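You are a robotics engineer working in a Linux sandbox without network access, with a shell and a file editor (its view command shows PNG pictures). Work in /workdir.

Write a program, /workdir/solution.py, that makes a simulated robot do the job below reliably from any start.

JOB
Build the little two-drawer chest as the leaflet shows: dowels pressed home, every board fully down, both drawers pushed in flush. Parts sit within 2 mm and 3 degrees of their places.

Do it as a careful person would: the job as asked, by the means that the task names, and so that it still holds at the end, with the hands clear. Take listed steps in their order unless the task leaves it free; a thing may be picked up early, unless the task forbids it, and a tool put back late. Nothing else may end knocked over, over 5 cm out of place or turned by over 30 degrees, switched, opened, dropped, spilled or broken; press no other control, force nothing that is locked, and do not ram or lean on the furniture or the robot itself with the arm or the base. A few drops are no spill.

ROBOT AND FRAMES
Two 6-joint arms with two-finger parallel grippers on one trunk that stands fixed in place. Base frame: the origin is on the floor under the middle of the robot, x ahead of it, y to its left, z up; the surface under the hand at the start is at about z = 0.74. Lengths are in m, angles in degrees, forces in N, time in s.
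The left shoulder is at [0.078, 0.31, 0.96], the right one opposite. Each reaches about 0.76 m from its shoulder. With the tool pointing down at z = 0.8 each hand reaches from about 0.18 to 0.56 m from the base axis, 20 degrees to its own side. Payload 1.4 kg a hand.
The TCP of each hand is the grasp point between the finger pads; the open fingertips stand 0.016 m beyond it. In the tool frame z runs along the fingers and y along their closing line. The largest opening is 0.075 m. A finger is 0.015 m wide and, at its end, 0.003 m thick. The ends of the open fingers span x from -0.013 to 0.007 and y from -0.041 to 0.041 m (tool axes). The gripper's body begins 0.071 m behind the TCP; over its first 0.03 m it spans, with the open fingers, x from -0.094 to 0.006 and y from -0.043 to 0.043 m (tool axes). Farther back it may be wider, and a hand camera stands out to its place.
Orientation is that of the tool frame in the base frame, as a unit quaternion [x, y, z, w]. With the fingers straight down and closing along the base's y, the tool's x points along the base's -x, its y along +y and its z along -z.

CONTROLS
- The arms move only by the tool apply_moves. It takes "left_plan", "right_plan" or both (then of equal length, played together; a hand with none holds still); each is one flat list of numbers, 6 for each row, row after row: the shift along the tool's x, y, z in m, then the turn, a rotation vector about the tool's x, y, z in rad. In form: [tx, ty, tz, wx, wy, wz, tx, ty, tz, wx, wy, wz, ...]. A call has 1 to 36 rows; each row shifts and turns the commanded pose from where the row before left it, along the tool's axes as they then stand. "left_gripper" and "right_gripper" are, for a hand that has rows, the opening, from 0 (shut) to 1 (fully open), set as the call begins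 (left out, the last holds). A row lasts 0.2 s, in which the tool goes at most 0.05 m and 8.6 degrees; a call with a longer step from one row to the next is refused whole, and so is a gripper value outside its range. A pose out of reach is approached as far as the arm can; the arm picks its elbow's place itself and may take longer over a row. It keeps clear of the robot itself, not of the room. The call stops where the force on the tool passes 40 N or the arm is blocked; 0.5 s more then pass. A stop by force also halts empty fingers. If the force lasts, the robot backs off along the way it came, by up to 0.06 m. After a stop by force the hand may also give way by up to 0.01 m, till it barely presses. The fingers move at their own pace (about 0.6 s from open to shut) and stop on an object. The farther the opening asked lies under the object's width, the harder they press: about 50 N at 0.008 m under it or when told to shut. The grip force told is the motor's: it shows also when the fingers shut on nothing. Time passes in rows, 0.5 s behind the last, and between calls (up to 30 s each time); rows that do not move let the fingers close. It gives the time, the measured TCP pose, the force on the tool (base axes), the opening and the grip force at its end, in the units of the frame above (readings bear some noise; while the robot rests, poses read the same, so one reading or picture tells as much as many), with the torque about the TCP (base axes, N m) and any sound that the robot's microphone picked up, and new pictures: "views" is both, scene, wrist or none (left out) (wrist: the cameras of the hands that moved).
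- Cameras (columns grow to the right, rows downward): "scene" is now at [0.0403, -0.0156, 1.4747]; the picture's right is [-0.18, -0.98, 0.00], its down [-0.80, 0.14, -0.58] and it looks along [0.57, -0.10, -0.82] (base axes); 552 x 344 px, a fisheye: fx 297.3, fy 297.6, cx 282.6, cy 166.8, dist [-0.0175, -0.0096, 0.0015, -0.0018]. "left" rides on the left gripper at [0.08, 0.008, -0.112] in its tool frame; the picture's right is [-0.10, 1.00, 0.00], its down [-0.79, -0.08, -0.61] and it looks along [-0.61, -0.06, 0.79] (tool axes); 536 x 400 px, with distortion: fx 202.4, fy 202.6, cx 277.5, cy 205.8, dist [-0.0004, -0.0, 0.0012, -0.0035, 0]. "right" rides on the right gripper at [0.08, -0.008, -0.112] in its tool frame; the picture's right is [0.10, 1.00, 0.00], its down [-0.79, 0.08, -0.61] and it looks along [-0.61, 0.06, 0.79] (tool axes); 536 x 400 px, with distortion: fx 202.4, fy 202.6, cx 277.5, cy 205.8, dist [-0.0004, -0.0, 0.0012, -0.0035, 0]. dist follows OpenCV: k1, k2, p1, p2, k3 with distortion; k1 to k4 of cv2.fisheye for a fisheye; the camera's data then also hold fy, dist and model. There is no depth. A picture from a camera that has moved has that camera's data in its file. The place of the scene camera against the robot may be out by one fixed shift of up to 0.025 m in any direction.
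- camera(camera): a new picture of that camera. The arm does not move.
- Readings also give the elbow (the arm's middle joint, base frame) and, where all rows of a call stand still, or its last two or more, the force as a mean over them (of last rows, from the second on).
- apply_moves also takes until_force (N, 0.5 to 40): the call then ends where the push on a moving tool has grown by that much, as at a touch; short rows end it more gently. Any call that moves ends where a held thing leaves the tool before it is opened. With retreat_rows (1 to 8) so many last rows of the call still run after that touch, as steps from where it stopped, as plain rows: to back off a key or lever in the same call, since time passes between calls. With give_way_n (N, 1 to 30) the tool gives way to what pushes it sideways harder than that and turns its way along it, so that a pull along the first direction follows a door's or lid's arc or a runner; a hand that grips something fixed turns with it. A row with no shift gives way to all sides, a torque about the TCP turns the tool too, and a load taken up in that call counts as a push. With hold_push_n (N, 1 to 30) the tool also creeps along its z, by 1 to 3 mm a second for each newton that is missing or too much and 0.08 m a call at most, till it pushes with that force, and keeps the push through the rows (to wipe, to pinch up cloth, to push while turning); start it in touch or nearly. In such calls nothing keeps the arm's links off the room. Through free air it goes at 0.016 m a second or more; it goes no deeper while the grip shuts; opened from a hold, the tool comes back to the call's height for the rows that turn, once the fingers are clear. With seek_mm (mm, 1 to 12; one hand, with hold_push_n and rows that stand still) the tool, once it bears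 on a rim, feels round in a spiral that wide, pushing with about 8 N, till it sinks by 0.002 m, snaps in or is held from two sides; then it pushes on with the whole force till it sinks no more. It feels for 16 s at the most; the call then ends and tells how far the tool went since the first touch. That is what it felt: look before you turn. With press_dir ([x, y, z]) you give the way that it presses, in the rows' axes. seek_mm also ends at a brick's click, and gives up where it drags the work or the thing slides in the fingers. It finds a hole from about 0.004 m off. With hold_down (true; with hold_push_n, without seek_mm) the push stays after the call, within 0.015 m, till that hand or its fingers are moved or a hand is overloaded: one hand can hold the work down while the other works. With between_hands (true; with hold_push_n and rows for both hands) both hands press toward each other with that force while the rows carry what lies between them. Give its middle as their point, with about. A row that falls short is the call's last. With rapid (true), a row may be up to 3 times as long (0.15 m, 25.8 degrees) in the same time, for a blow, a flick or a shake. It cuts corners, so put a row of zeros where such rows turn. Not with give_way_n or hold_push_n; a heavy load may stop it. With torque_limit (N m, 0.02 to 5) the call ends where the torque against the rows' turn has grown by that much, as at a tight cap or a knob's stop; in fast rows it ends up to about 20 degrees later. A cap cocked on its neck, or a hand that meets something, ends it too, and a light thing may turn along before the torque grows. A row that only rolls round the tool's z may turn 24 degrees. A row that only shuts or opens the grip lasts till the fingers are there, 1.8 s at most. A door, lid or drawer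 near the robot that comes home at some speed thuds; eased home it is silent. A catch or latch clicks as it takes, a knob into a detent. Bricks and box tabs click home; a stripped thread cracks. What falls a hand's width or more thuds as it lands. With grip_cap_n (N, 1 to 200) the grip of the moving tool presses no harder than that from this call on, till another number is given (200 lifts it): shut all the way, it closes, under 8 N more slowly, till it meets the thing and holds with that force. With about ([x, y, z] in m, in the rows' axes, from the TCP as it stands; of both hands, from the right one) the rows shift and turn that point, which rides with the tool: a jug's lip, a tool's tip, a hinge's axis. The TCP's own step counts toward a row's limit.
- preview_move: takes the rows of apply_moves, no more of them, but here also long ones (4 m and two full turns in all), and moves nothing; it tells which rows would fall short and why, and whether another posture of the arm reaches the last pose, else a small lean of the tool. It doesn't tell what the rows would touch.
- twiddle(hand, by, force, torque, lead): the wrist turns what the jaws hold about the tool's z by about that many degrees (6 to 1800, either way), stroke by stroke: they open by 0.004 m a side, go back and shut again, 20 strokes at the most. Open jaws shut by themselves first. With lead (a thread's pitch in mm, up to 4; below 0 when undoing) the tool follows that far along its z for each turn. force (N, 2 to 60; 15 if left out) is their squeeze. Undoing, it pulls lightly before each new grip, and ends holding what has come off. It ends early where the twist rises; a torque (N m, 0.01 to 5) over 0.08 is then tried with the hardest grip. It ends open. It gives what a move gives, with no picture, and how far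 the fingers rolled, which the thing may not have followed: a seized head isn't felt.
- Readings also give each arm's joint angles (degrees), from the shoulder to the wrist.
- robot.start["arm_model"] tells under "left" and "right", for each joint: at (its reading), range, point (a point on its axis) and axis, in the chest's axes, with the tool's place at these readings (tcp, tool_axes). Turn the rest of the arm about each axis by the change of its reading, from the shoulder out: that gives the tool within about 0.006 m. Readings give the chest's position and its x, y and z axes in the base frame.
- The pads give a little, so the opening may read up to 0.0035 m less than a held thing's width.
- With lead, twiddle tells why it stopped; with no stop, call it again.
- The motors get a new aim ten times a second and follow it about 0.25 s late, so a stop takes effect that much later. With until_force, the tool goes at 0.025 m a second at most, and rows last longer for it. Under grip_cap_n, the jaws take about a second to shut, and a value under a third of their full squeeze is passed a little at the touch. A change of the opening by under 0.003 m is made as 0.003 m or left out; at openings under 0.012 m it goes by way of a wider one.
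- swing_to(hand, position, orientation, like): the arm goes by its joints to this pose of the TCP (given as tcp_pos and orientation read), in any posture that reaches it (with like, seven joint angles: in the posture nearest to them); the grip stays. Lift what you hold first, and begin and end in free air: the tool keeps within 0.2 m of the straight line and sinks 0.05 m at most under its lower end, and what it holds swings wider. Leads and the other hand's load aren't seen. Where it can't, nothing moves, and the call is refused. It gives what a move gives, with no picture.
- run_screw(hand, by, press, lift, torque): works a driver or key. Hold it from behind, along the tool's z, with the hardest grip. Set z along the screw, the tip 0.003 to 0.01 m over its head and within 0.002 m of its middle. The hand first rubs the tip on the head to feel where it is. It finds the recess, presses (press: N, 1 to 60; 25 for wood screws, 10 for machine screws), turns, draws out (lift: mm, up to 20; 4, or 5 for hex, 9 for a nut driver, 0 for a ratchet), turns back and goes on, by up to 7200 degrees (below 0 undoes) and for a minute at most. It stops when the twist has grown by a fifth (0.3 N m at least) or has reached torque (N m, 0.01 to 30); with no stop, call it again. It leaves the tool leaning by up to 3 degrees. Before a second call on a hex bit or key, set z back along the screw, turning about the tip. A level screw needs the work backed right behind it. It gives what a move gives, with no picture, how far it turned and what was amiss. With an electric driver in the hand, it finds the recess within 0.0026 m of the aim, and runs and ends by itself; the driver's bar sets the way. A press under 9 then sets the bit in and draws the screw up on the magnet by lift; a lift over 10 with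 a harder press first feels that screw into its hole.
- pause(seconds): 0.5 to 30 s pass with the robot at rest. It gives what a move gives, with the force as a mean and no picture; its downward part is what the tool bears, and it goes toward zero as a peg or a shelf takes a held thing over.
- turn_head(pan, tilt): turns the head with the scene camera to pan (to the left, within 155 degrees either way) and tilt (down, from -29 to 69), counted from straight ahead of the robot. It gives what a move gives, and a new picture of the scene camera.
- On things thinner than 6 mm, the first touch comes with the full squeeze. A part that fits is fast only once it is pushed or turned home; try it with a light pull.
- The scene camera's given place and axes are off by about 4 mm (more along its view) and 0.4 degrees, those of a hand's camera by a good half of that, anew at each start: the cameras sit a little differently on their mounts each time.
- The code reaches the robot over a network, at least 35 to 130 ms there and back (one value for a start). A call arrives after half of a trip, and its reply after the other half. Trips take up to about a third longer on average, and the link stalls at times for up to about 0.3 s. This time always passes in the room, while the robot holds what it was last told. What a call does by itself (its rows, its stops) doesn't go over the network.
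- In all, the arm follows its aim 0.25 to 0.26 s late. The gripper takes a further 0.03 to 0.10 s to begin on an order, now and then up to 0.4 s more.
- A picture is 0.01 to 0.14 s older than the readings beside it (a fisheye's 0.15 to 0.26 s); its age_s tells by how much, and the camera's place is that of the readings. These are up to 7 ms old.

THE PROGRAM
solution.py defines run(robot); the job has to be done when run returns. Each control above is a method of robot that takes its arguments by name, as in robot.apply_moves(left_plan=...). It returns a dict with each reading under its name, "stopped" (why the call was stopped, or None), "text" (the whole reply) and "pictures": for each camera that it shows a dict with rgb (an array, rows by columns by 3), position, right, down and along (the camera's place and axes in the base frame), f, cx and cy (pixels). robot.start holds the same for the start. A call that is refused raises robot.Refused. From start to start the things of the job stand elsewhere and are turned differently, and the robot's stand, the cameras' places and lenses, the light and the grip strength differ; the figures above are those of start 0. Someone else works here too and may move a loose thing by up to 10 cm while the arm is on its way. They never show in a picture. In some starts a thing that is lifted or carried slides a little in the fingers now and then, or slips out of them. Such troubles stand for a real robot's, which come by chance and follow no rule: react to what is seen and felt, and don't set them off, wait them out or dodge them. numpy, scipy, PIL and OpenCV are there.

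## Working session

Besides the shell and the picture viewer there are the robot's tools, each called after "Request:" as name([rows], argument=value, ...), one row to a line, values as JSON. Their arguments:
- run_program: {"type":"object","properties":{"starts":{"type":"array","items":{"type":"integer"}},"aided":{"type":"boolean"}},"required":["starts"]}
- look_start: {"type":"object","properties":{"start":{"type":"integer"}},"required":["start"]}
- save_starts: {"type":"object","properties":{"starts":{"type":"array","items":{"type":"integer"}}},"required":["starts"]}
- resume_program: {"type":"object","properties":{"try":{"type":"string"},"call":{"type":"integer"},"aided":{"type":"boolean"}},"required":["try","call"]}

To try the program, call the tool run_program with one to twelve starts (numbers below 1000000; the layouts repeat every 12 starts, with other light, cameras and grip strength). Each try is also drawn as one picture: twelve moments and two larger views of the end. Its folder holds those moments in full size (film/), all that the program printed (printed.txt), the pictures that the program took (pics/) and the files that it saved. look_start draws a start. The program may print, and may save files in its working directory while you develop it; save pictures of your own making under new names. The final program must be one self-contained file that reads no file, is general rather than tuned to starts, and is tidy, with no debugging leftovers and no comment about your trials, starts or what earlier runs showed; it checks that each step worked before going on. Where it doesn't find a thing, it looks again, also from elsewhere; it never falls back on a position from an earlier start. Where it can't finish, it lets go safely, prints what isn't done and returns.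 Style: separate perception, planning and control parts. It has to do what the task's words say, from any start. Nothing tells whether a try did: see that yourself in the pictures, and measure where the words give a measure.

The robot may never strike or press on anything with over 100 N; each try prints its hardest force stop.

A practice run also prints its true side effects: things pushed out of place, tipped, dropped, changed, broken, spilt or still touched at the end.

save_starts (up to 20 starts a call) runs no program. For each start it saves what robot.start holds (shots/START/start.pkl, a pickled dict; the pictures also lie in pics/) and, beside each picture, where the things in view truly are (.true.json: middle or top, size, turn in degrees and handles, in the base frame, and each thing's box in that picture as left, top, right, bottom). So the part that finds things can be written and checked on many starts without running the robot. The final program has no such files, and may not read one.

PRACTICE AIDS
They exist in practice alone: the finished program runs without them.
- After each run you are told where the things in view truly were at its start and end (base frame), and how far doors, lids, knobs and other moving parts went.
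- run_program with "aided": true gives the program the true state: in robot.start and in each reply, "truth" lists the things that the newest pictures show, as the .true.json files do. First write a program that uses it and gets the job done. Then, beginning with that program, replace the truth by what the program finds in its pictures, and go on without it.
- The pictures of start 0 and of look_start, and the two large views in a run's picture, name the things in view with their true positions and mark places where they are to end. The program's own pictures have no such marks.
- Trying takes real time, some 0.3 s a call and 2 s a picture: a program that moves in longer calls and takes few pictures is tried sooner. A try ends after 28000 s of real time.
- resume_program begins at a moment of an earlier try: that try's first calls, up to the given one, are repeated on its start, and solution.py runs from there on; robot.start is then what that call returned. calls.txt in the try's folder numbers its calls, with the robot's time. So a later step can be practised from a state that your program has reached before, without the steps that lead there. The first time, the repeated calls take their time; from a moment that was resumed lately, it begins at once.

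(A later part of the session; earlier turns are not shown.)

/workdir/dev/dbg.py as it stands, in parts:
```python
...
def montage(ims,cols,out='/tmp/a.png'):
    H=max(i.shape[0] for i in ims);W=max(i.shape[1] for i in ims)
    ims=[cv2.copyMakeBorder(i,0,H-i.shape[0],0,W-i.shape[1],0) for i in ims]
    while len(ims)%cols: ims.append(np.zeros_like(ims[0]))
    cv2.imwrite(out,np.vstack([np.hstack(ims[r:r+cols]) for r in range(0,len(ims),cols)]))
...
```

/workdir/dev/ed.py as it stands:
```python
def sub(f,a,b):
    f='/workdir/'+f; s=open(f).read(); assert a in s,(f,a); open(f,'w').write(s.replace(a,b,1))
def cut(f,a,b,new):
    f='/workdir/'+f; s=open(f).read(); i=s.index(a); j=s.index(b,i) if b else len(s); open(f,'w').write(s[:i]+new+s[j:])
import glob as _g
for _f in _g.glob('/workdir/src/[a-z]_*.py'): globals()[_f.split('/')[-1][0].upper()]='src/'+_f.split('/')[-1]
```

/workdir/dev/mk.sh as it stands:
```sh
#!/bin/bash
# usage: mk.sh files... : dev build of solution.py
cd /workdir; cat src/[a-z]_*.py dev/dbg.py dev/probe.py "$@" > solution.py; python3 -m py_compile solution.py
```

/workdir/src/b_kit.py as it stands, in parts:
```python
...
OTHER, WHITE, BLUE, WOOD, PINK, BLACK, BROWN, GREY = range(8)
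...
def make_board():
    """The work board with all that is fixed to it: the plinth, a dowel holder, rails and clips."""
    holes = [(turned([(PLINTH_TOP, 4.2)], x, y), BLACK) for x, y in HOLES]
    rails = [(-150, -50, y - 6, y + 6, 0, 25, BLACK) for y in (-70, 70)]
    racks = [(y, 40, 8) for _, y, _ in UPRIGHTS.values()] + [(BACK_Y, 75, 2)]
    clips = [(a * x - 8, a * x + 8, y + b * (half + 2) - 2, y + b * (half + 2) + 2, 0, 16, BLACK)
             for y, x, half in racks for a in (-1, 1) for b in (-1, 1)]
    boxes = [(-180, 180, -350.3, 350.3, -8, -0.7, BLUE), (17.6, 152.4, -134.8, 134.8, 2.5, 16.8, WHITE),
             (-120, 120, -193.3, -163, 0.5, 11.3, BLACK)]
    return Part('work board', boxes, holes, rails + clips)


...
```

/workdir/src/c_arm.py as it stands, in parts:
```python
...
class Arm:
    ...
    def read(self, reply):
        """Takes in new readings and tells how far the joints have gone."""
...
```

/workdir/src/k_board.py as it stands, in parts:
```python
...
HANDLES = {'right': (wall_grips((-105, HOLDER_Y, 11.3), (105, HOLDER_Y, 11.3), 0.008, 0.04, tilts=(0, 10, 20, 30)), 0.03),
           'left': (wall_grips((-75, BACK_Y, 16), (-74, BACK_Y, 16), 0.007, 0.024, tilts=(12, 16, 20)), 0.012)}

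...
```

```bash
cd /workdir; cat src/f_search.py; cat dev/mock.py dev/mock2.py
```

```text
def log_colours(picture):
    """Log colours of a picture, with its white taken as zero."""
    rgb = cv2.GaussianBlur(picture.rgb, (0, 0), 0.7)
    light = rgb.mean(axis=2)
    bright = (light > np.percentile(light, 85)) & (rgb.max(axis=2) < 250)
    white = np.median(rgb[bright], axis=0) if bright.sum() > 200 else np.full(3, 240.0)
    return np.log((rgb + 6) / (white + 6)).astype(np.float32)


def find_board(picture, level):
    """The board's rough pose in the base frame, from its blue in a scene picture; or None."""
    r, g, b = cv2.split(log_colours(picture))
    blue = ((b - r > 0.22) & (b - g > 0.04) & (g - r > 0.04) & (b > -2.2)).astype(np.float32)
    white = ((r > -0.3) & (b > -0.3)).astype(np.float32)
    x, y = np.meshgrid(np.arange(-0.2, 0.21, 0.012), np.arange(-0.378, 0.39, 0.012))
    x, y = x.ravel(), y.ravel()
    inside = (np.abs(x) < 0.18) & (np.abs(y) < 0.35)
    slab = (np.abs(y) < 0.12) & ((np.abs(x - 0.085) < 0.055) | (np.abs(x + 0.1) < 0.055))
    points = np.c_[x, y, np.where(slab, np.where(x > 0, 0.017, 0.04), 0.0)]
    wants_blue = np.where(inside, np.where(slab, -1.0, 1.0), -1.5)

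    def score(places):
        turns = np.array([rot_z(a) for a in places[:, 2]])
        world = np.einsum('nij,pj->npi', turns, points) + np.c_[places[:, :2], np.full(len(places), level)][:, None]
        pixels = picture.project(world)[0]
        return picture.sample(pixels, blue) @ wants_blue + 0.5 * picture.sample(pixels, white) @ slab

    places = np.array(list(itertools.product(np.arange(0.3, 0.72, 0.03), np.arange(-0.3, 0.41, 0.03), [-0.15, 0, 0.15])))
    best = places[score(places).argmax()]
    for size in (0.012, 0.006, 0.003):
        steps = np.arange(-2, 3) * size
        places = best + np.array(list(itertools.product(steps, steps, 4 * steps)))
        scores = score(places)
        best = places[scores.argmax()]
    return pose([best[0], best[1], level], rot_z(best[2])) if scores.max() > 0.12 * inside.sum() else None


def ramp(values, low, high):
    return np.clip((values - low) / (high - low), 0, 1)


def likeness(picture):
    """How much each pixel looks like wood (first layer) and like a drawer's pink front (second)."""
    r, g, b = cv2.split(log_colours(picture))
    lit = ramp(r, -2.7, -2.2)
    wood = ramp(r - b, 0.15, 0.36) * ramp(g - b, 0.07, 0.2) * lit
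    pink = ramp(r - g, 0.09, 0.18) * ramp((r - g) - 1.6 * (g - b), -0.03, 0.06) * ramp(g - b, -0.36, -0.24) * lit
    return np.dstack([wood, pink])


def sight(picture, points):
    """How well a picture shows each point: 0 if hidden or outside, 1 if near and in the open."""
    if picture.free is None:
        grid = np.stack(np.meshgrid(*(np.arange(0, n, 3) for n in picture.size)), axis=-1)
        depth = picture.solids.cast(picture.pose[:3, 3], picture.rays(grid))[0]
        picture.free = cv2.erode(np.minimum(depth, 9).astype(np.float32), np.ones((2, 2)))
    pixels, depth = picture.project(points)
    cells = np.clip(np.nan_to_num(pixels / 3 + 1), 0, np.array(picture.free.shape[::-1]) - 1).astype(int)
    seen = picture.inside(pixels, 6) & (depth > 0.04) & (picture.free[cells[..., 1], cells[..., 0]] > depth - 0.002)
    return pixels, seen * np.minimum(1, picture.focal[0] * 0.0009 / np.maximum(depth, 0.01)) ** 2


def plan_view(pictures, points):
    """The likeness at a grid of points, averaged over the pictures that see them, and its weight."""
    total, weight = np.zeros(points.shape[:-1] + (2,), np.float32), np.zeros(points.shape[:-1], np.float32)
    for picture in pictures:
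        pixels, seen = sight(picture, points)
        total += picture.sample(pixels, likeness(picture)) * seen[..., None]
        weight += seen
    return total / (weight[..., None] + 1e-3), weight


def stencil(boxes, angle, cell, radius):
    """A mask of rectangles (x0, x1, y0, y1 in millimetres), turned about the middle of the mask."""
    steps = np.arange(-radius, radius + 1) * cell / MM
    x, y = np.meshgrid(steps, steps, indexing='ij')
    u, v = x * np.cos(angle) + y * np.sin(angle), y * np.cos(angle) - x * np.sin(angle)
    soft = cell / MM / 2
    return np.max([ramp(np.minimum(np.minimum(u - x0, x1 - u), np.minimum(v - y0, y1 - v)), -soft, soft)
                   for x0, x1, y0, y1 in boxes], axis=0).astype(np.float32)


def cover(values, known, mask, usual):
    """Mean of the known values under a mask, at each place; the usual value stands for the rest."""
    share = cv2.filter2D((known * (values - usual)).astype(np.float32), -1, mask / mask.sum())
    return usual + share


def peaks(scores, least, apart, count):
    """Places (turn, row, column) of the best scores, each some cells apart from the better ones."""
    best, found = scores.max(axis=0), []
    while len(found) < count and best.max() > least:
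        i, j = np.unravel_index(best.argmax(), best.shape)
        found.append((scores[:, i, j].argmax(), i, j))
        best[max(i - apart, 0):i + apart + 1, max(j - apart, 0):j + apart + 1] = -np.inf
    return found


def field(cell, area):
    """A grid of points over an area (x0, x1, y0, y1) of the board's plane."""
    x, y = np.meshgrid(np.arange(*area[:2], cell), np.arange(*area[2:], cell), indexing='ij')
    return np.stack([x, y, 0 * x], axis=-1)


def ground(parts, points):
    """Height of the highest thing under each point."""
    height = np.full(points.shape[:-1], TABLE * MM)
    for part in parts:
        local = apply(inverse(part.pose), points * [1, 1, 0] + [0, 0, part.pose[2, 3]])[..., :2]
        for lo, hi, _ in part.boxes:
            over = np.all((local >= lo[:2]) & (local <= hi[:2]), axis=-1)
            height = np.where(over, np.maximum(height, part.pose[2, 3] + hi[2]), height)
    return height


def drawer_evidence(picture, area):
    """Rays of a picture that reach the board's level in the area, and what their pixels look like."""
    pixels = np.stack(np.meshgrid(*(np.arange(0, n, 2) for n in picture.size)), axis=-1).reshape(-1, 2)
    points = picture.on_level(pixels, 0.002)
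    near = np.all((points[:, :2] > np.array(area[0::2]) - [0, 0.1]) & (points[:, :2] < np.array(area[1::2]) + 0.1), axis=1)
    pixels = pixels[near & (sight(picture, points)[1] > 0)]
    return picture.pose[:3, 3], picture.rays(pixels), likeness(picture)[pixels[:, 1], pixels[:, 0]]


def drawer_match(evidence, places):
    """How well a drawer at each place (x, y, turn) explains the wood and pink pixels."""
    eye, rays, like = evidence
    c, s = np.cos(places[:, 2:]), np.sin(places[:, 2:])
    dx, dy = eye[0] - places[:, :1], eye[1] - places[:, 1:2]
    start = [c * dx + s * dy + 0.06, c * dy - s * dx, eye[2]]
    slope = [1 / (v + 1e-9) for v in (c * rays[:, 0] + s * rays[:, 1], c * rays[:, 1] - s * rays[:, 0], rays[:, 2])]

    def meet(*box):
        ends = [[(box[2 * i + j] * MM - start[i]) * slope[i] for j in (0, 1)] for i in range(3)]
        enter = [np.minimum(*pair) for pair in ends]
        first = np.maximum(np.maximum(enter[0], enter[1]), enter[2])
        last = np.minimum(np.minimum(np.maximum(*ends[0]), np.maximum(*ends[1])), np.maximum(*ends[2]))
        return np.where(first < last, first, np.inf), first > enter[2]

    front, (body, through_wall) = meet(0, 8, -55, 55, 0, 73)[0], meet(8, 119, -50, 50, 0, 63)
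    pink = np.isfinite(front) & ~(through_wall & (body < front))
    wood = np.isfinite(body) & ~pink
    return pink @ (2 * like[:, 1] + 0.2 * like[:, 0] - 0.6) + wood @ (like[:, 0] + 0.2 * like[:, 1] - 0.45)


def spot_drawer(picture, area):
    """The pose at which a drawer best explains what the known things do not; or None."""
    eye, rays, like = drawer_evidence(picture, area)
    spots = (eye + rays * (0.04 - eye[2]) / rays[:, 2:])[:, :2]
    middles = field(0.014, area).reshape(-1, 3)[:, :2]
    filled = np.array([like[np.abs(spots - middle).max(axis=1) < 0.04].sum() for middle in middles])
    middles = middles[np.argsort(-filled)[:80]]
    near = np.abs(spots[:, None] - middles).max(axis=2).min(axis=1) < 0.11
    places = np.array([[x, y, a] for x, y in middles for a in np.arange(0, 360, 15) * DEG])
    for size in (0.006, 0.004, 0.002, 0):
        scores = np.concatenate([drawer_match((eye, rays[near], like[near]), batch)
                                 for batch in np.array_split(places, len(places) // 60 + 1)])
        best = places[np.argsort(-scores)[:8]]
        places = np.repeat(best, 25, axis=0) + np.random.default_rng(0).normal(size=(200, 3)) * [size, size, 14 * size]
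        places = np.vstack([best, places])
    return pose([*best[0, :2], 0], rot_z(best[0, 2])) @ pose([-0.06, 0, 0]) if scores.max() > 60 else None


def spot_dowels(pictures, parts, area):
    """Poses at which a dowel may stand in the holder or lie on one of the parts or on the table."""
    found = []
    for x, y in HOLDER_HOLES:
        shaft = np.array([[[x, y, z] for z in (19, 22, 25, 28, 30)]]) * MM
        like, weight = plan_view(pictures, shaft)
        if weight.min() > 0.1 and like[..., 0].mean() > 0.5:
            found.append(pose((x * MM, y * MM, 0.018)))
    cell, angles = 0.0015, np.arange(0, 180, 12) * DEG
    points = field(cell, area)
    points[..., 2] = ground(parts, points) + 0.0045
    like, weight = plan_view(pictures, points)
    known = weight > 0.05
    ring = [(-13, 13, 8, 11), (-13, 13, -11, -8), (19, 23, -5, 5), (-23, -19, -5, 5)]
    scores = np.array([cover(like[..., 0], known, stencil([(-13, 13, -2.5, 2.5)], angle, cell, 16), 0.2)
                       - 0.7 * cover(like[..., 0], known, stencil(ring, angle, cell, 16), 0.1) for angle in angles])
    return found + [pose(points[i, j], rot_z(angles[k]) @ rot_y(np.pi / 2)) for k, i, j in peaks(scores, 0.36, 4, 16)]


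def confirm(picture, part, others):
    """Fits a newly spotted part to one picture, and tells if its outline is there."""
    place, cov = picture.pose, picture.cov
    picture.cov = spread(0.1, 0.1, 0.1, 0.03, 0.03, 0.03)
    seen = refine([picture], [part], [part], others + picture.blockers)
    picture.pose, picture.cov = place, cov
    return bool(seen) and picture.counts[part][1] >= 9


def spot_fingers(picture, width, at):
    """How far the open fingers stand from their expected pose in the camera's frame; or None."""
    view = copy.copy(picture)
    view.pose, view.cov = np.eye(4), spread(0.01, 0.01, 0.01, 0.001, 0.001, 0.001)
    tips = make_fingertips(width, at)
    tips.cov = spread(2.5, 2, 2.5, 0.2, 0.2, 0.2)
    body = Part('body', HAND_BOXES[:1], at=at, edges=False)
    return step_between(at, tips.pose) if refine([view], [tips], [tips], [body]) else None
# usage: python3 dev/mock.py layouts... : runs solution.py (dev build) against a kinematic stand-in
import sys,os,pickle
exec(compile(open('/workdir/solution.py').read(),'/workdir/solution.py','exec'))
LAY=pickle.load(open('/tmp/lay.pkl','rb'))
class Mock:
    class Refused(Exception): pass
    def __init__(s,st):
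        s.B,s.T,A,s.seats=LAY[st]; s.q={h:A[h]['q'] for h in HANDS}; s.w={h:0.075 for h in HANDS}; s.t=0; s.shut=0.006
        s.start=s.reply(); s.start['pictures']={h:s.pic(h) for h in HANDS}
    def pic(s,h):
        T=forward(s.q[h],h)@s.seats[h]
        return dict(rgb=np.zeros((400,536,3),np.uint8),f=202,cx=277,cy=205,position=T[:3,3],right=T[:3,0],down=T[:3,1],along=T[:3,2])
    def reply(s):
        r={'t':s.t,'stopped':None,'truth':[]}
        for h in HANDS:
            pl,_,T=chain(s.q[h],h); q=s.q[h]/DEG; sd=-1 if h=='left' else 1
            r.update({h+'_tcp_pos':T[:3,3],h+'_orientation':Rotation.from_matrix(T[:3,:3]).as_quat(),h+'_elbow':pl[2],h+'_width':s.w[h],h+'_wrist_force':[0,0,0],
              h+'_joint angles':[sd*q[0],q[1],0,q[2],q[3],sd*q[4]+90,sd*q[5]]})
        return r
    def apply_moves(s,**k):
        out={}
        for h in HANDS:
            if h+'_plan' in k:
                rows=np.reshape(k[h+'_plan'],(-1,6)); T=forward(s.q[h],h)
                assert 1<=len(rows)<=36 and np.all(np.isfinite(rows)),rows
                if np.linalg.norm(rows[:,:3],axis=1).max()>0.05 or np.linalg.norm(rows[:,3:],axis=1).max()>8.6*DEG: raise s.Refused('long row')
                if 'hold_push_n' in k: rows=np.vstack([rows,np.r_[np.array(k['press_dir'])*0.012,0,0,0]]); out['heard']='snap'
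                for row in rows:
                    T=T@step_pose(row); q=backward(T,h)
                    if joint_room(q)<-4.5*DEG: out[h+' hand out of reach']=str(q/DEG); break
                    s.q[h]=q
                if h+'_gripper' in k: s.w[h]=k[h+'_gripper']*0.075 or s.shut
        s.t+=0.2*len(rows)+0.6; return {**s.reply(),**out}
    def swing_to(s,**k): s.t+=0.8; return s.reply()
    def pause(s,seconds): s.t+=seconds; return s.reply()
def m_begin(sv):
    r=P.robot; w=sv.world; sv.cal.set_board(r.B,0,0); w.room=make_room(r.B[0,3])
    sv.rig.follow({h:np.linspace(sv.rig.arms[h].q,parked(h),8)[1:] for h in HANDS},0.04)
    for t in r.T:
        if 'drawer' in t['name']: w.drawers.append(make_drawer(inverse(r.B)@pose([*t['centre'][:2],0.749],rot_z((t['yaw']+90)*DEG))@pose([-0.0495,0,0])))
def m_find(sv,*a,**k):
    r=P.robot
    for t in r.T:
        if 'dowel' in t['name'] and not t.get('given'):
            t['given']=1; T=pose(t['centre'],rot_z((t['yaw']+90)*DEG)@rot_y(np.pi/2*(t['tilt']>45))); table=t['foot_top_z'][0]<0.747
            T[2,3]=0.744 if table else 0.753 if t['tilt']>45 else T[2,3]
            sv.world.dowels.append(make_dowel(inverse(sv.cal.board() if table else r.B)@T))
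def m_look(rig,*hands):
    rig.hold_still(*hands); return [],rig.world.parts()
def m_grip(b,hand,*widths): 
    P.robot.shut=widths[0]-0.002
    if len(widths)==2:
        T=b.rig.tool(hand); d=min(b.world.dowels,key=lambda d:np.linalg.norm(d.pose[:3,3]-T[:3,3]))
        if abs(d.pose[:3,2]@T[:3,1])>0.9: P.robot.shut=0.028
after_look=lambda *a:None
Survey.begin=m_begin; Survey.find_dowels=m_find; Survey.add_dowels=lambda *a:None; Rig.look=m_look; wrap(Bench,'grip',before=m_grip)
if os.path.exists('/workdir/dev/mock2.py'): exec(open('/workdir/dev/mock2.py').read())
keep=lambda *a:None; true_board=lambda:P.robot.B
for st in map(int,sys.argv[1:]):
    sys.stdout.flush()
    if os.fork()==0:
        os.makedirs(f'/tmp/mock{st}',exist_ok=True); os.chdir(f'/tmp/mock{st}'); os.system('rm -f log.txt'); print('layout',st,end=': ')
        run(Mock(st)); sys.stdout.flush(); os._exit(0)
    os.wait()

def dbg_route(pl,hand,goal,opening):
    pl.last=(hand,pl.arms[hand].q,goal,opening)
wrap(Planner,'route',before=dbg_route)
_ti=trouble_init
def trouble_init(self,*a):
    _ti(self,*a)
    if 'free way' in a[0]:
        pl=sys._getframe(1).f_locals['self']; f=sys._getframe(1).f_locals
        say('route',f['hand'],(f['start']/DEG).round(),(f['goal']/DEG).round(),'least',f['ends'],mm(pl.cal.tool(f['hand'],f['goal'])[:3,3]),[mm(f['space'].clearance(pl.cal.tool(f['hand'],np.array([q]+u[3])),f['opening'])) for q,u in zip((f['start'],f['goal']),f['ups'])])
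```

View /workdir/start0/pics/000_scene.png

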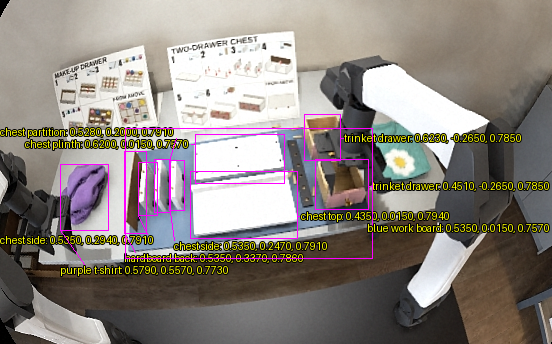

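```bash
cd /workdir; python3 - <<'E'
exec(open('dev/ed.py').read())
sub(B,"y + b * (half + 2) - 2, y + b * (half + 2) + 2, 0, 16, BLACK)","y + b * (half + 3) - 3, y + b * (half + 3) + 3, 0, 16, BLACK)")
sub(K,"0.007, 0.024, tilts=(12, 16, 20)), 0.012)}","0.007, 0.026, tilts=(12, 16, 20)), 0.017)}")
E
dev/mk.sh dev/y2.py; LEFT=5 python3 dev/mock.py 3 6 10; tail -5 /tmp/mock3/log.txt
```

```text
layout 3: empty 5
calls 91 t 149.00000000000009 cpu 2
layout 6: empty 5
calls 129 t 206.80000000000035 cpu 4
layout 10: empty 5
calls 72 t 108.40000000000002 cpu 1
[79 134s] settle l [-0.1, 1.4, 2.2]
[84 140s] settle l [-0.1, 1.4, 2.2]
[86 144s]   ! {'heard': 'snap'}
[86 144s] press l (22,) True [0 0 0] [[43.0, 128.8, 12.4]]
[89 146s] fingers l 20.0 20.0 tip [44.0, 128.3, 27.5]
```

Request:
run_program(starts=[34,42,27], aided=true)

```text
start 34: the program ran to its end; ended at 183 s after 89 calls; force stops 0; side effects: dc dowel2 is still touched; picture: runs/023_start34/film.png
truly, at the start (base frame, m): chest plinth middle [0.585, -0.05, 0.757], turned -90.0 degrees; chest side middle [0.5, 0.229, 0.791], turned -90.0 degrees; chest partition middle [0.493, 0.135, 0.791], turned -90.0 degrees; chest side middle [0.5, 0.182, 0.791], turned -90.0 degrees; hardboard back middle [0.5, 0.272, 0.786], turned 0.0 degrees; chest top middle [0.4, -0.05, 0.794], turned -90.0 degrees; trinket drawer middle [0.397, -0.354, 0.785], turned -157.0 degrees; trinket drawer middle [0.687, -0.346, 0.785], turned -104.0 degrees; fluted dowel middle [0.416, -0.201, 0.753], turned -71.0 degrees; fluted dowel middle [0.44, -0.228, 0.767], turned -90.0 degrees; fluted dowel middle [0.498, -0.277, 0.753], turned -57.0 degrees; fluted dowel middle [0.557, -0.292, 0.753], turned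 -79.0 degrees; fluted dowel middle [0.707, -0.133, 0.744], turned -21.0 degrees; purple t-shirt middle [0.529, 0.457, 0.773], its own corners (two of the hem, then the upper outer ends) [[0.551, 0.401, 0.741], [0.504, 0.451, 0.741], [0.54, 0.563, 0.744], [0.565, 0.485, 0.741]], the middle of its top edge [0.559, 0.47, 0.802], 18% lying open; blue work board middle [0.5, -0.05, 0.757], turned -90.0 degrees; folded teal t-shirt middle [0.51, -0.583, 0.771], turned -89.0 degrees
truly, at the end (base frame, m): chest plinth middle [0.499, -0.05, 0.757], turned -90.0 degrees; chest side middle [0.414, 0.23, 0.791], turned -90.0 degrees; chest partition middle [0.408, 0.136, 0.791], turned -90.0 degrees; chest side middle [0.414, 0.183, 0.791], turned -90.0 degrees; hardboard back middle [0.415, 0.273, 0.786], turned 0.0 degrees; chest top middle [0.314, -0.049, 0.794], turned -90.0 degrees; trinket drawer middle [0.31, -0.353, 0.785], turned -157.0 degrees; trinket drawer middle [0.609, -0.344, 0.784], turned -107.0 degrees; fluted dowel middle [0.33, -0.202, 0.753], turned -71.0 degrees; fluted dowel middle [0.353, -0.227, 0.767], turned -90.0 degrees; fluted dowel middle [0.529, 0.078, 0.77], turned 135.0 degrees; fluted dowel middle [0.404, -0.079, 0.753], turned 8.0 degrees; fluted dowel middle [0.471, -0.292, 0.753], turned -79.0 degrees; fluted dowel middle [0.707, -0.133, 0.744], turned -21.0 degrees; blue work board middle [0.414, -0.049, 0.757], turned -90.0 degrees; chest leaflet middle [0.822, -0.026, 0.873], turned -90.0 degrees
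l(hand)[:3, :3].T @ way).tolist(), **options)
  File "solution.py", line 1428, in hold_still
    return self.send({hand: [self.arms[hand].command] * (rows + 1) for hand in hands}, **options)
           ~~~~~~~~~^^^^^^^^^^^^^^^^^^^^^^^^^^^^^^^^^^^^^^^^^^^^^^^^^^^^^^^^^^^^^^^^^^^^^^^^^^^^^
  File "solution.py", line 1420, in send
    raise Trouble(fault)
<run_path>.Trouble: stopped in row 8 (left hand): it sank and bears again, or is held from two sides; the commanded pose is now the measured one

calls 89 t 182.6 cpu 11

start 42: the program ran to its end; ended at 135 s after 59 calls; force stops 0; side effects: dc drawer0 is still touched; picture: runs/023_start42/film.png
truly, at the start (base frame, m): chest plinth middle [0.588, -0.048, 0.757], turned -92.0 degrees; chest side middle [0.512, 0.234, 0.791], turned -92.0 degrees; chest partition middle [0.503, 0.14, 0.791], turned -92.0 degrees; chest side middle [0.511, 0.187, 0.791], turned -92.0 degrees; hardboard back middle [0.514, 0.277, 0.786], turned -2.0 degrees; chest top middle [0.403, -0.041, 0.794], turned -92.0 degrees; trinket drawer middle [0.401, -0.335, 0.785], turned -156.0 degrees; trinket drawer middle [0.58, -0.328, 0.785], turned -92.0 degrees; fluted dowel middle [0.42, -0.194, 0.753], turned 112.0 degrees; fluted dowel middle [0.537, -0.196, 0.753], turned 50.0 degrees; fluted dowel middle [0.682, -0.267, 0.75], turned -33.0 degrees; purple t-shirt middle [0.529, 0.457, 0.773], its own corners (two of the hem, then the upper outer ends) [[0.551, 0.401, 0.741], [0.504, 0.451, 0.741], [0.54, 0.563, 0.744], [0.565, 0.485, 0.741]], the middle of its top edge [0.559, 0.47, 0.802], 18% lying open; blue work board middle [0.503, -0.045, 0.757], turned -92.0 degrees
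truly, at the end (base frame, m): chest plinth middle [0.485, -0.048, 0.757], turned -92.0 degrees; chest side middle [0.411, 0.234, 0.791], turned -92.0 degrees; chest partition middle [0.401, 0.141, 0.791], turned -92.0 degrees; chest side middle [0.409, 0.187, 0.791], turned -92.0 degrees; hardboard back middle [0.413, 0.277, 0.786], turned -2.0 degrees; chest top middle [0.3, -0.04, 0.794], turned -92.0 degrees; trinket drawer middle [0.298, -0.334, 0.785], turned -156.0 degrees; trinket drawer middle [0.476, -0.328, 0.785], turned -92.0 degrees; fluted dowel middle [0.436, -0.194, 0.753], turned 50.0 degrees; fluted dowel middle [0.674, -0.266, 0.744], turned -103.0 degrees; fluted dowel middle [0.568, -0.108, 0.753], turned -116.0 degrees; blue work board middle [0.4, -0.044, 0.757], turned -92.0 degrees; folded teal t-shirt middle [0.51, -0.583, 0.771], turned -89.0 degrees; folded teal t-shirt middle [0.518, -0.578, 0.75], turned -91.0 degrees; chest leaflet middle [0.851, -0.092, 0.873], turned -96.0 degrees
~~~~~~^^
  File "solution.py", line 2054, in g
    r=f(self,*a,**k)
  File "solution.py", line 1873, in pick
    self.clamp(hand, dowel)
    ~~~~~~~~~~^^^^^^^^^^^^^
  File "solution.py", line 1878, in clamp
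    width, tool = self.bench.grip(hand, 0.008, 0.03), self.rig.tool(hand)
                  ~~~~~~~~~~~~~~~^^^^^^^^^^^^^^^^^^^
  File "solution.py", line 1722, in grip
    raise Trouble(f'the {hand} fingers have missed their hold')
<run_path>.Trouble: the right fingers have missed their hold

calls 59 t 135.2 cpu 10

start 27: the program ran to its end; ended at 144 s after 64 calls; force stops 0; side effects: none; picture: runs/023_start27/film.png
truly, at the start (base frame, m): chest plinth middle [0.6, 0.041, 0.757], turned -90.0 degrees; chest side middle [0.516, 0.32, 0.791], turned -90.0 degrees; chest partition middle [0.509, 0.226, 0.791], turned -90.0 degrees; chest side middle [0.516, 0.273, 0.791], turned -90.0 degrees; hardboard back middle [0.516, 0.363, 0.786], turned 0.0 degrees; chest top middle [0.415, 0.041, 0.794], turned -90.0 degrees; trinket drawer middle [0.447, -0.275, 0.785], turned -91.0 degrees; trinket drawer middle [0.601, -0.239, 0.785], turned -90.0 degrees; fluted dowel middle [0.508, -0.168, 0.753], turned -148.0 degrees; fluted dowel middle [0.691, -0.105, 0.753], turned 167.0 degrees; fluted dowel middle [0.457, -0.179, 0.753], turned -43.0 degrees; fluted dowel middle [0.396, -0.113, 0.753], turned 98.0 degrees; blue work board middle [0.515, 0.041, 0.757], turned -90.0 degrees
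truly, at the end (base frame, m): chest plinth middle [0.489, 0.037, 0.757], turned -91.0 degrees; chest side middle [0.408, 0.317, 0.791], turned -91.0 degrees; chest partition middle [0.4, 0.223, 0.791], turned -91.0 degrees; chest side middle [0.407, 0.27, 0.791], turned -91.0 degrees; hardboard back middle [0.408, 0.36, 0.786], turned -1.0 degrees; chest top middle [0.304, 0.039, 0.794], turned -91.0 degrees; trinket drawer middle [0.334, -0.277, 0.785], turned -92.0 degrees; trinket drawer middle [0.488, -0.243, 0.785], turned -91.0 degrees; fluted dowel middle [0.398, -0.169, 0.753], turned -148.0 degrees; fluted dowel middle [0.58, -0.109, 0.753], turned 165.0 degrees; fluted dowel middle [0.539, -0.14, 0.753], turned 42.0 degrees; fluted dowel middle [0.347, -0.184, 0.753], turned -44.0 degrees; fluted dowel middle [0.285, -0.116, 0.753], turned -83.0 degrees; blue work board middle [0.404, 0.038, 0.757], turned -91.0 degrees; folded teal t-shirt middle [0.51, -0.483, 0.771], turned -89.0 degrees; purple t-shirt middle [0.529, 0.558, 0.773], its own corners (two of the hem, then the upper outer ends) [[0.551, 0.501, 0.741], [0.504, 0.551, 0.741], [0.539, 0.663, 0.744], [0.565, 0.586, 0.741]], the middle of its top edge [0.559, 0.57, 0.802], 18% lying open
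~~~~~~^^
  File "solution.py", line 2054, in g
    r=f(self,*a,**k)
  File "solution.py", line 1873, in pick
    self.clamp(hand, dowel)
    ~~~~~~~~~~^^^^^^^^^^^^^
  File "solution.py", line 1878, in clamp
    width, tool = self.bench.grip(hand, 0.008, 0.03), self.rig.tool(hand)
                  ~~~~~~~~~~~~~~~^^^^^^^^^^^^^^^^^^^
  File "solution.py", line 1722, in grip
    raise Trouble(f'the {hand} fingers have missed their hold')
<run_path>.Trouble: the right fingers have missed their hold

calls 64 t 144.1 cpu 10
```

```bash
cd /workdir; for s in 34 42 27; do echo == $s; cut -c1-260 runs/023_start$s/log.txt | tail -n +14; done
```

```text
== 34
[26 68s] look l [(165, 177)] unseen []
[27 70s] settle l [0.6, -0.4, -0.3]
[30 76s] settle l [-0.9, -0.0, 0.7]
[31 76s] look l [(131, 147)] unseen []
[33 79s] fingers l 0.0 16.3 tip [-75.6, 322.4, 8.7]
[35 84s] look r [(179, 208)] unseen []
[35 84s] settle r [1.3, 0.1, -0.3]
[36 87s] settle r [-0.6, -0.2, -0.4]
[37 88s] look r [(265, 320)] unseen [('dowel', (13, 2))]
[39 91s] fingers r 0.0 29.9 tip [1.4, -177.7, 2.0]
[44 102s] fingers l 26.0 26.3 tip [-75.3, 323.4, 11.4]
[45 103s] fingers r 40.0 39.9 tip [0.7, -176.2, 2.5]
[48 109s] look l [(173, 200)] unseen []
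[49 110s] look r [(194, 238)] unseen [('drawer', (18, 7))]
[49 110s] board [414.0, -50.0, 749.0] 0.0 est [405.6, -49.4, 750.9] 0.5054333128675127
[51 114s] look r [(179, 255)] unseen []
[51 114s] dowels [([-2.2, -228.7, 3.5], [-1.0, -229.0, 4.0]), ([55.7, -242.5, 3.8], [57.0, -242.0, 4.0]), ([-64.9, -262.9, 67.1], [-1.0, -229.0, 4.0]), ([-42.3, -317.3, 67.4], [-1.0, -229.0, 4.0]), ([216.1, -364.3, -4.8], [57.0, -242.0, 4.0]), ([-56.1, -283.4,
[51 114s] checkpoint found
[51 114s] == pick
[51 114s] chosen [-2.2, -228.7, 3.5] ([-1.0, -229.0, 4.0], np.float64(33.0), 90) right -0.2 
[53 118s] look r [(393, 536)] unseen [('dowel', (56, 23))]
[56 123s] settle r [0.1, 0.1, 0.3]
[57 124s] look r [(429, 617)] unseen [('drawer', (83, 37)), ('dowel', (82, 35))]
[59 126s] fingers r 0.0 6.5 tip [5.6, -224.1, -0.0]
[61 129s] look r [(395, 539)] unseen [('dowel', (57, 26))] ('held', (14, 13), [8.5, -0.0, 10.4], [0.99, -0.0, -0.15])
[61 129s] == hand_over ('right', [8.5, -0.0, 10.4], [0.99, -0.0, -0.15], 12.5)
[63 135s] look r [(253, 288)] unseen [] ('held', (13, 11), [8.8, 0.1, 10.6], [0.98, -0.01, -0.21])
[65 141s] look lr [(168, 196), (229, 265)] unseen [] ('held', (23, 18), [9.2, -0.0, 9.2], [0.98, -0.01, -0.19])
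[68 145s] settle l [0.3, 0.2, -0.6]
[69 146s] look lr [(166, 196), (219, 249)] unseen [] ('held', (24, 19), [9.0, -0.0, 9.1], [0.99, -0.01, -0.17])
[71 149s] settle l [0.2, 0.0, -0.2]
[72 150s] look lr [(173, 195), (212, 239)] unseen [] ('held', (21, 17), [8.9, -0.0, 9.1], [0.99, -0.01, -0.15])
[73 151s] settle l [-0.1, -0.5, 0.3]
[75 154s] settle l [0.2, -0.6, 0.4]
[76 155s] look lr [(171, 191), (177, 211)] unseen [] ('held', (13, 11), [8.9, -0.0, 9.0], [0.99, -0.01, -0.14])
[77 156s] fingers l 0.0 6.5 tip [12.4, -29.7, 172.0]
[78 157s] fingers r 20.0 20.5 tip [16.4, -37.7, 163.6]
[80 160s] look lr [(172, 191), (187, 215)] unseen [] ('held', (16, 15), [1.1, 0.0, 16.2], [0.21, 0.0, 0.98])
[82 167s] look l [(177, 192)] unseen [] ('held', (9, 7), [1.0, 0.0, 16.2], [0.19, 0.01, 0.98])
[82 167s] == insert ('left', [1.0, 0.0, 16.2], [0.19, 0.01, 0.98], 15.0) (115, 127.5)
[84 173s] look l [(225, 238)] unseen [] ('held', (7, 7), [1.0, 0.1, 16.4], [0.2, 0.02, 0.98])
[87 177s] settle l [-0.5, 0.1, -1.6]
[88 178s] look l [(206, 226)] unseen [] ('held', (7, 5), [1.0, 0.1, 16.4], [0.2, 0.02, 0.98])
[89 183s]   ! {'stopped': 'stopped in row 8 (left hand): it sank and bears again, or is held from two sides; the commanded pose is now the measured one', 'the left tool went since the first touch': [0.0007, -0.0005, -0.0079], 'heard': 'snap', 'stopped in row 8
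[89 183s] TROUBLE stopped in row 8 (left hand): it sank and bears again, or is held from two sides; the commanded pose is now the measured one
== 42
[26 68s] look l [(160, 176)] unseen []
[26 68s] settle l [-0.1, -2.0, 0.4]
[27 72s] settle l [-1.1, -0.3, -0.7]
[28 72s] look l [(126, 144)] unseen []
[30 75s] fingers l 0.0 16.3 tip [-76.4, 322.6, 8.0]
[32 81s] look r [(175, 228)] unseen [('drawer', (43, 20))]
[32 81s] settle r [-1.1, 0.5, 0.4]
[33 84s] settle r [-0.8, -0.0, 0.3]
[34 85s] look r [(154, 233)] unseen [('dowel', (30, 12)), ('dowel', (11, 3))]
[36 87s] fingers r 0.0 29.8 tip [21.3, -177.1, 2.9]
[41 98s] fingers l 26.0 26.2 tip [-76.2, 321.6, 9.4]
[42 98s] fingers r 40.0 39.9 tip [21.3, -177.0, 3.1]
[45 105s] look l [(168, 183)] unseen []
[46 106s] look r [(173, 222)] unseen [('drawer', (28, 13))]
[46 106s] board [400.1, -45.0, 749.0] -2.0 est [402.6, -42.6, 749.0] -2.193463176427957
[48 110s] look r [(138, 176)] unseen [('drawer', (25, 9))]
[51 121s] look l [(228, 239)] unseen []
[51 121s] dowels [([282.0, -210.9, -5.4], [281.5, -211.3, -5.0]), ([40.6, -148.3, 3.7], [41.1, -147.6, 4.0]), ([65.3, -226.2, 67.2], [41.1, -147.6, 4.0]), ([170.5, -57.0, 3.8], [170.0, -57.1, 4.0]), ([-32.7, -298.1, 69.4], [41.1, -147.6, 4.0]), ([-166.2, 73.3,
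[51 121s] checkpoint found
[51 121s] == pick
[51 121s] chosen [-32.7, -298.1, 69.4] ([41.1, -147.6, 4.0], np.float64(142.0), 90) right -0.2 
[53 127s] look r [(159, 249)] unseen [('drawer', (91, 38))]
[56 132s] settle r [0.1, 0.5, -0.0]
[57 132s] look r [(139, 269)] unseen [('drawer', (87, 29)), ('dowel', (16, 6)), ('dowel', (22, 5))]
[59 135s] fingers r 0.0 0.0 tip [-26.5, -307.8, 63.8]
[59 135s] TROUBLE the right fingers have missed their hold
== 27
[26 67s] look l [(163, 176)] unseen []
[27 69s] settle l [0.2, -0.9, -0.2]
[30 74s] settle l [1.1, 0.1, 0.7]
[31 75s] look l [(121, 141)] unseen []
[33 78s] fingers l 0.0 16.4 tip [-75.2, 322.1, 8.5]
[35 84s] look r [(172, 220)] unseen []
[35 84s] settle r [-0.3, 1.0, 1.8]
[38 90s] settle r [-0.9, -0.4, -1.3]
[39 91s] look r [(224, 336)] unseen [('dowel', (11, 5)), ('dowel', (22, 7))]
[41 94s] fingers r 0.0 29.7 tip [20.4, -178.3, 2.5]
[46 104s] fingers l 26.0 26.2 tip [-76.1, 321.0, 11.4]
[47 105s] fingers r 40.0 39.9 tip [19.1, -178.3, 4.8]
[50 112s] look l [(177, 189)] unseen []
[51 112s] look r [(190, 234)] unseen []
[51 112s] board [404.0, 38.5, 749.0] -1.0 est [402.9, 40.9, 748.9] -0.8410306610833429
[53 118s] look r [(166, 233)] unseen []
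[53 118s] dowels [([-54.4, -222.1, 3.4], [-53.1, -223.4, 4.0]), ([177.0, -146.0, 4.4], [178.5, -144.4, 4.0]), ([40.1, -292.4, 83.0], [-2.4, -207.6, 4.0]), ([42.7, -252.8, 80.7], [-2.4, -207.6, 4.0]), ([130.9, -237.1, 11.0], [138.1, -176.1, 4.0]), ([189.3, -138
[53 118s] checkpoint found
[53 118s] == pick
[53 118s] chosen [40.1, -292.4, 83.0] ([-2.4, -207.6, 4.0], np.float64(-57.0), 90) right -0.2 
[55 121s] look r [(202, 355)] unseen [('drawer', (106, 50)), ('drawer', (101, 46)), ('dowel', (21, 6))]
[57 129s] look r [(99, 139)] unseen [('dowel', (13, 2))]
[57 129s] == pick
[57 129s] chosen [41.0, -253.5, 82.1] ([138.1, -176.1, 4.0], np.float64(133.0), 90) right -0.2 
[59 138s] look r [(236, 391)] unseen [('drawer', (114, 51)), ('dowel', (17, 5)), ('dowel', (11, 1)), ('dowel', (19, 8))]
[61 141s] settle r [-0.2, -0.2, -1.4]
[62 141s] look r [(250, 418)] unseen [('drawer', (132, 64)), ('dowel', (19, 4)), ('dowel', (11, 2)), ('dowel', (10, 2))]
[64 144s] fingers r 0.0 0.0 tip [40.9, -245.6, 77.5]
[64 144s] TROUBLE the right fingers have missed their hold
```

```bash
cd /workdir; python3 - <<'E'
import cv2,numpy as np
exec(open('dev/dbg.py').read())
fs=['runs/023_start34/ov/0051_r.jpg','runs/023_start34/ov/0057_r.jpg','runs/023_start42/ov/0053_r.jpg','runs/023_start27/ov/0055_r.jpg']
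montage([cv2.resize(cv2.imread(f),None,fx=0.85,fy=0.85,interpolation=cv2.INTER_AREA) for f in fs],2)
E
grep -h "drawer \[" runs/023_start*/log.txt; ls runs/023_start34/pics | head -50
```

```text
[24 62s] drawer [-66.9, -312.2, 36.5] 0.2 ([-68.0, -316.0, 36.0], np.float64(-1.0), 0)
[24 62s] drawer [85.0, -275.9, 38.2] -0.2 ([86.0, -280.0, 36.0], np.float64(0.0), 0)
[24 63s] drawer [-102.0, -304.3, 36.3] -65.9 ([-103.0, -304.0, 36.0], np.float64(-67.0), 0)
[24 63s] drawer [187.0, -295.3, 35.8] -14.0 ([187.0, -296.0, 36.0], np.float64(-14.0), 6)
[24 63s] drawer [-89.9, -292.0, 39.2] -61.1 ([-91.9, -293.4, 36.0], np.float64(-64.0), 0)
[24 63s] drawer [84.5, -275.3, 38.8] 0.5 ([86.8, -280.1, 36.0], np.float64(0.0), 0)
000_left.json
000_left.png
000_right.json
000_right.png
000_scene.json
000_scene.png
002_scene.json
002_scene.png
005_left.json
005_left.png
007_left.json
007_left.png
010_left.json
010_left.png
012_left.json
012_left.png
015_left.json
015_left.png
019_right.json
019_right.png
022_right.json
022_right.png
025_right.json
025_right.png
027_right.json
027_right.png
030_right.json
030_right.png
034_left.json
034_left.png
041_left.json
041_left.png
046_right.json
046_right.png
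048_right.json
048_right.png
062_left.json
062_left.png
064_right.json
064_right.png
066_right.json
066_right.png
069_right.json
069_right.png
073_right.json
073_right.png
078_right.json
078_right.png
081_right.json
081_right.png
```

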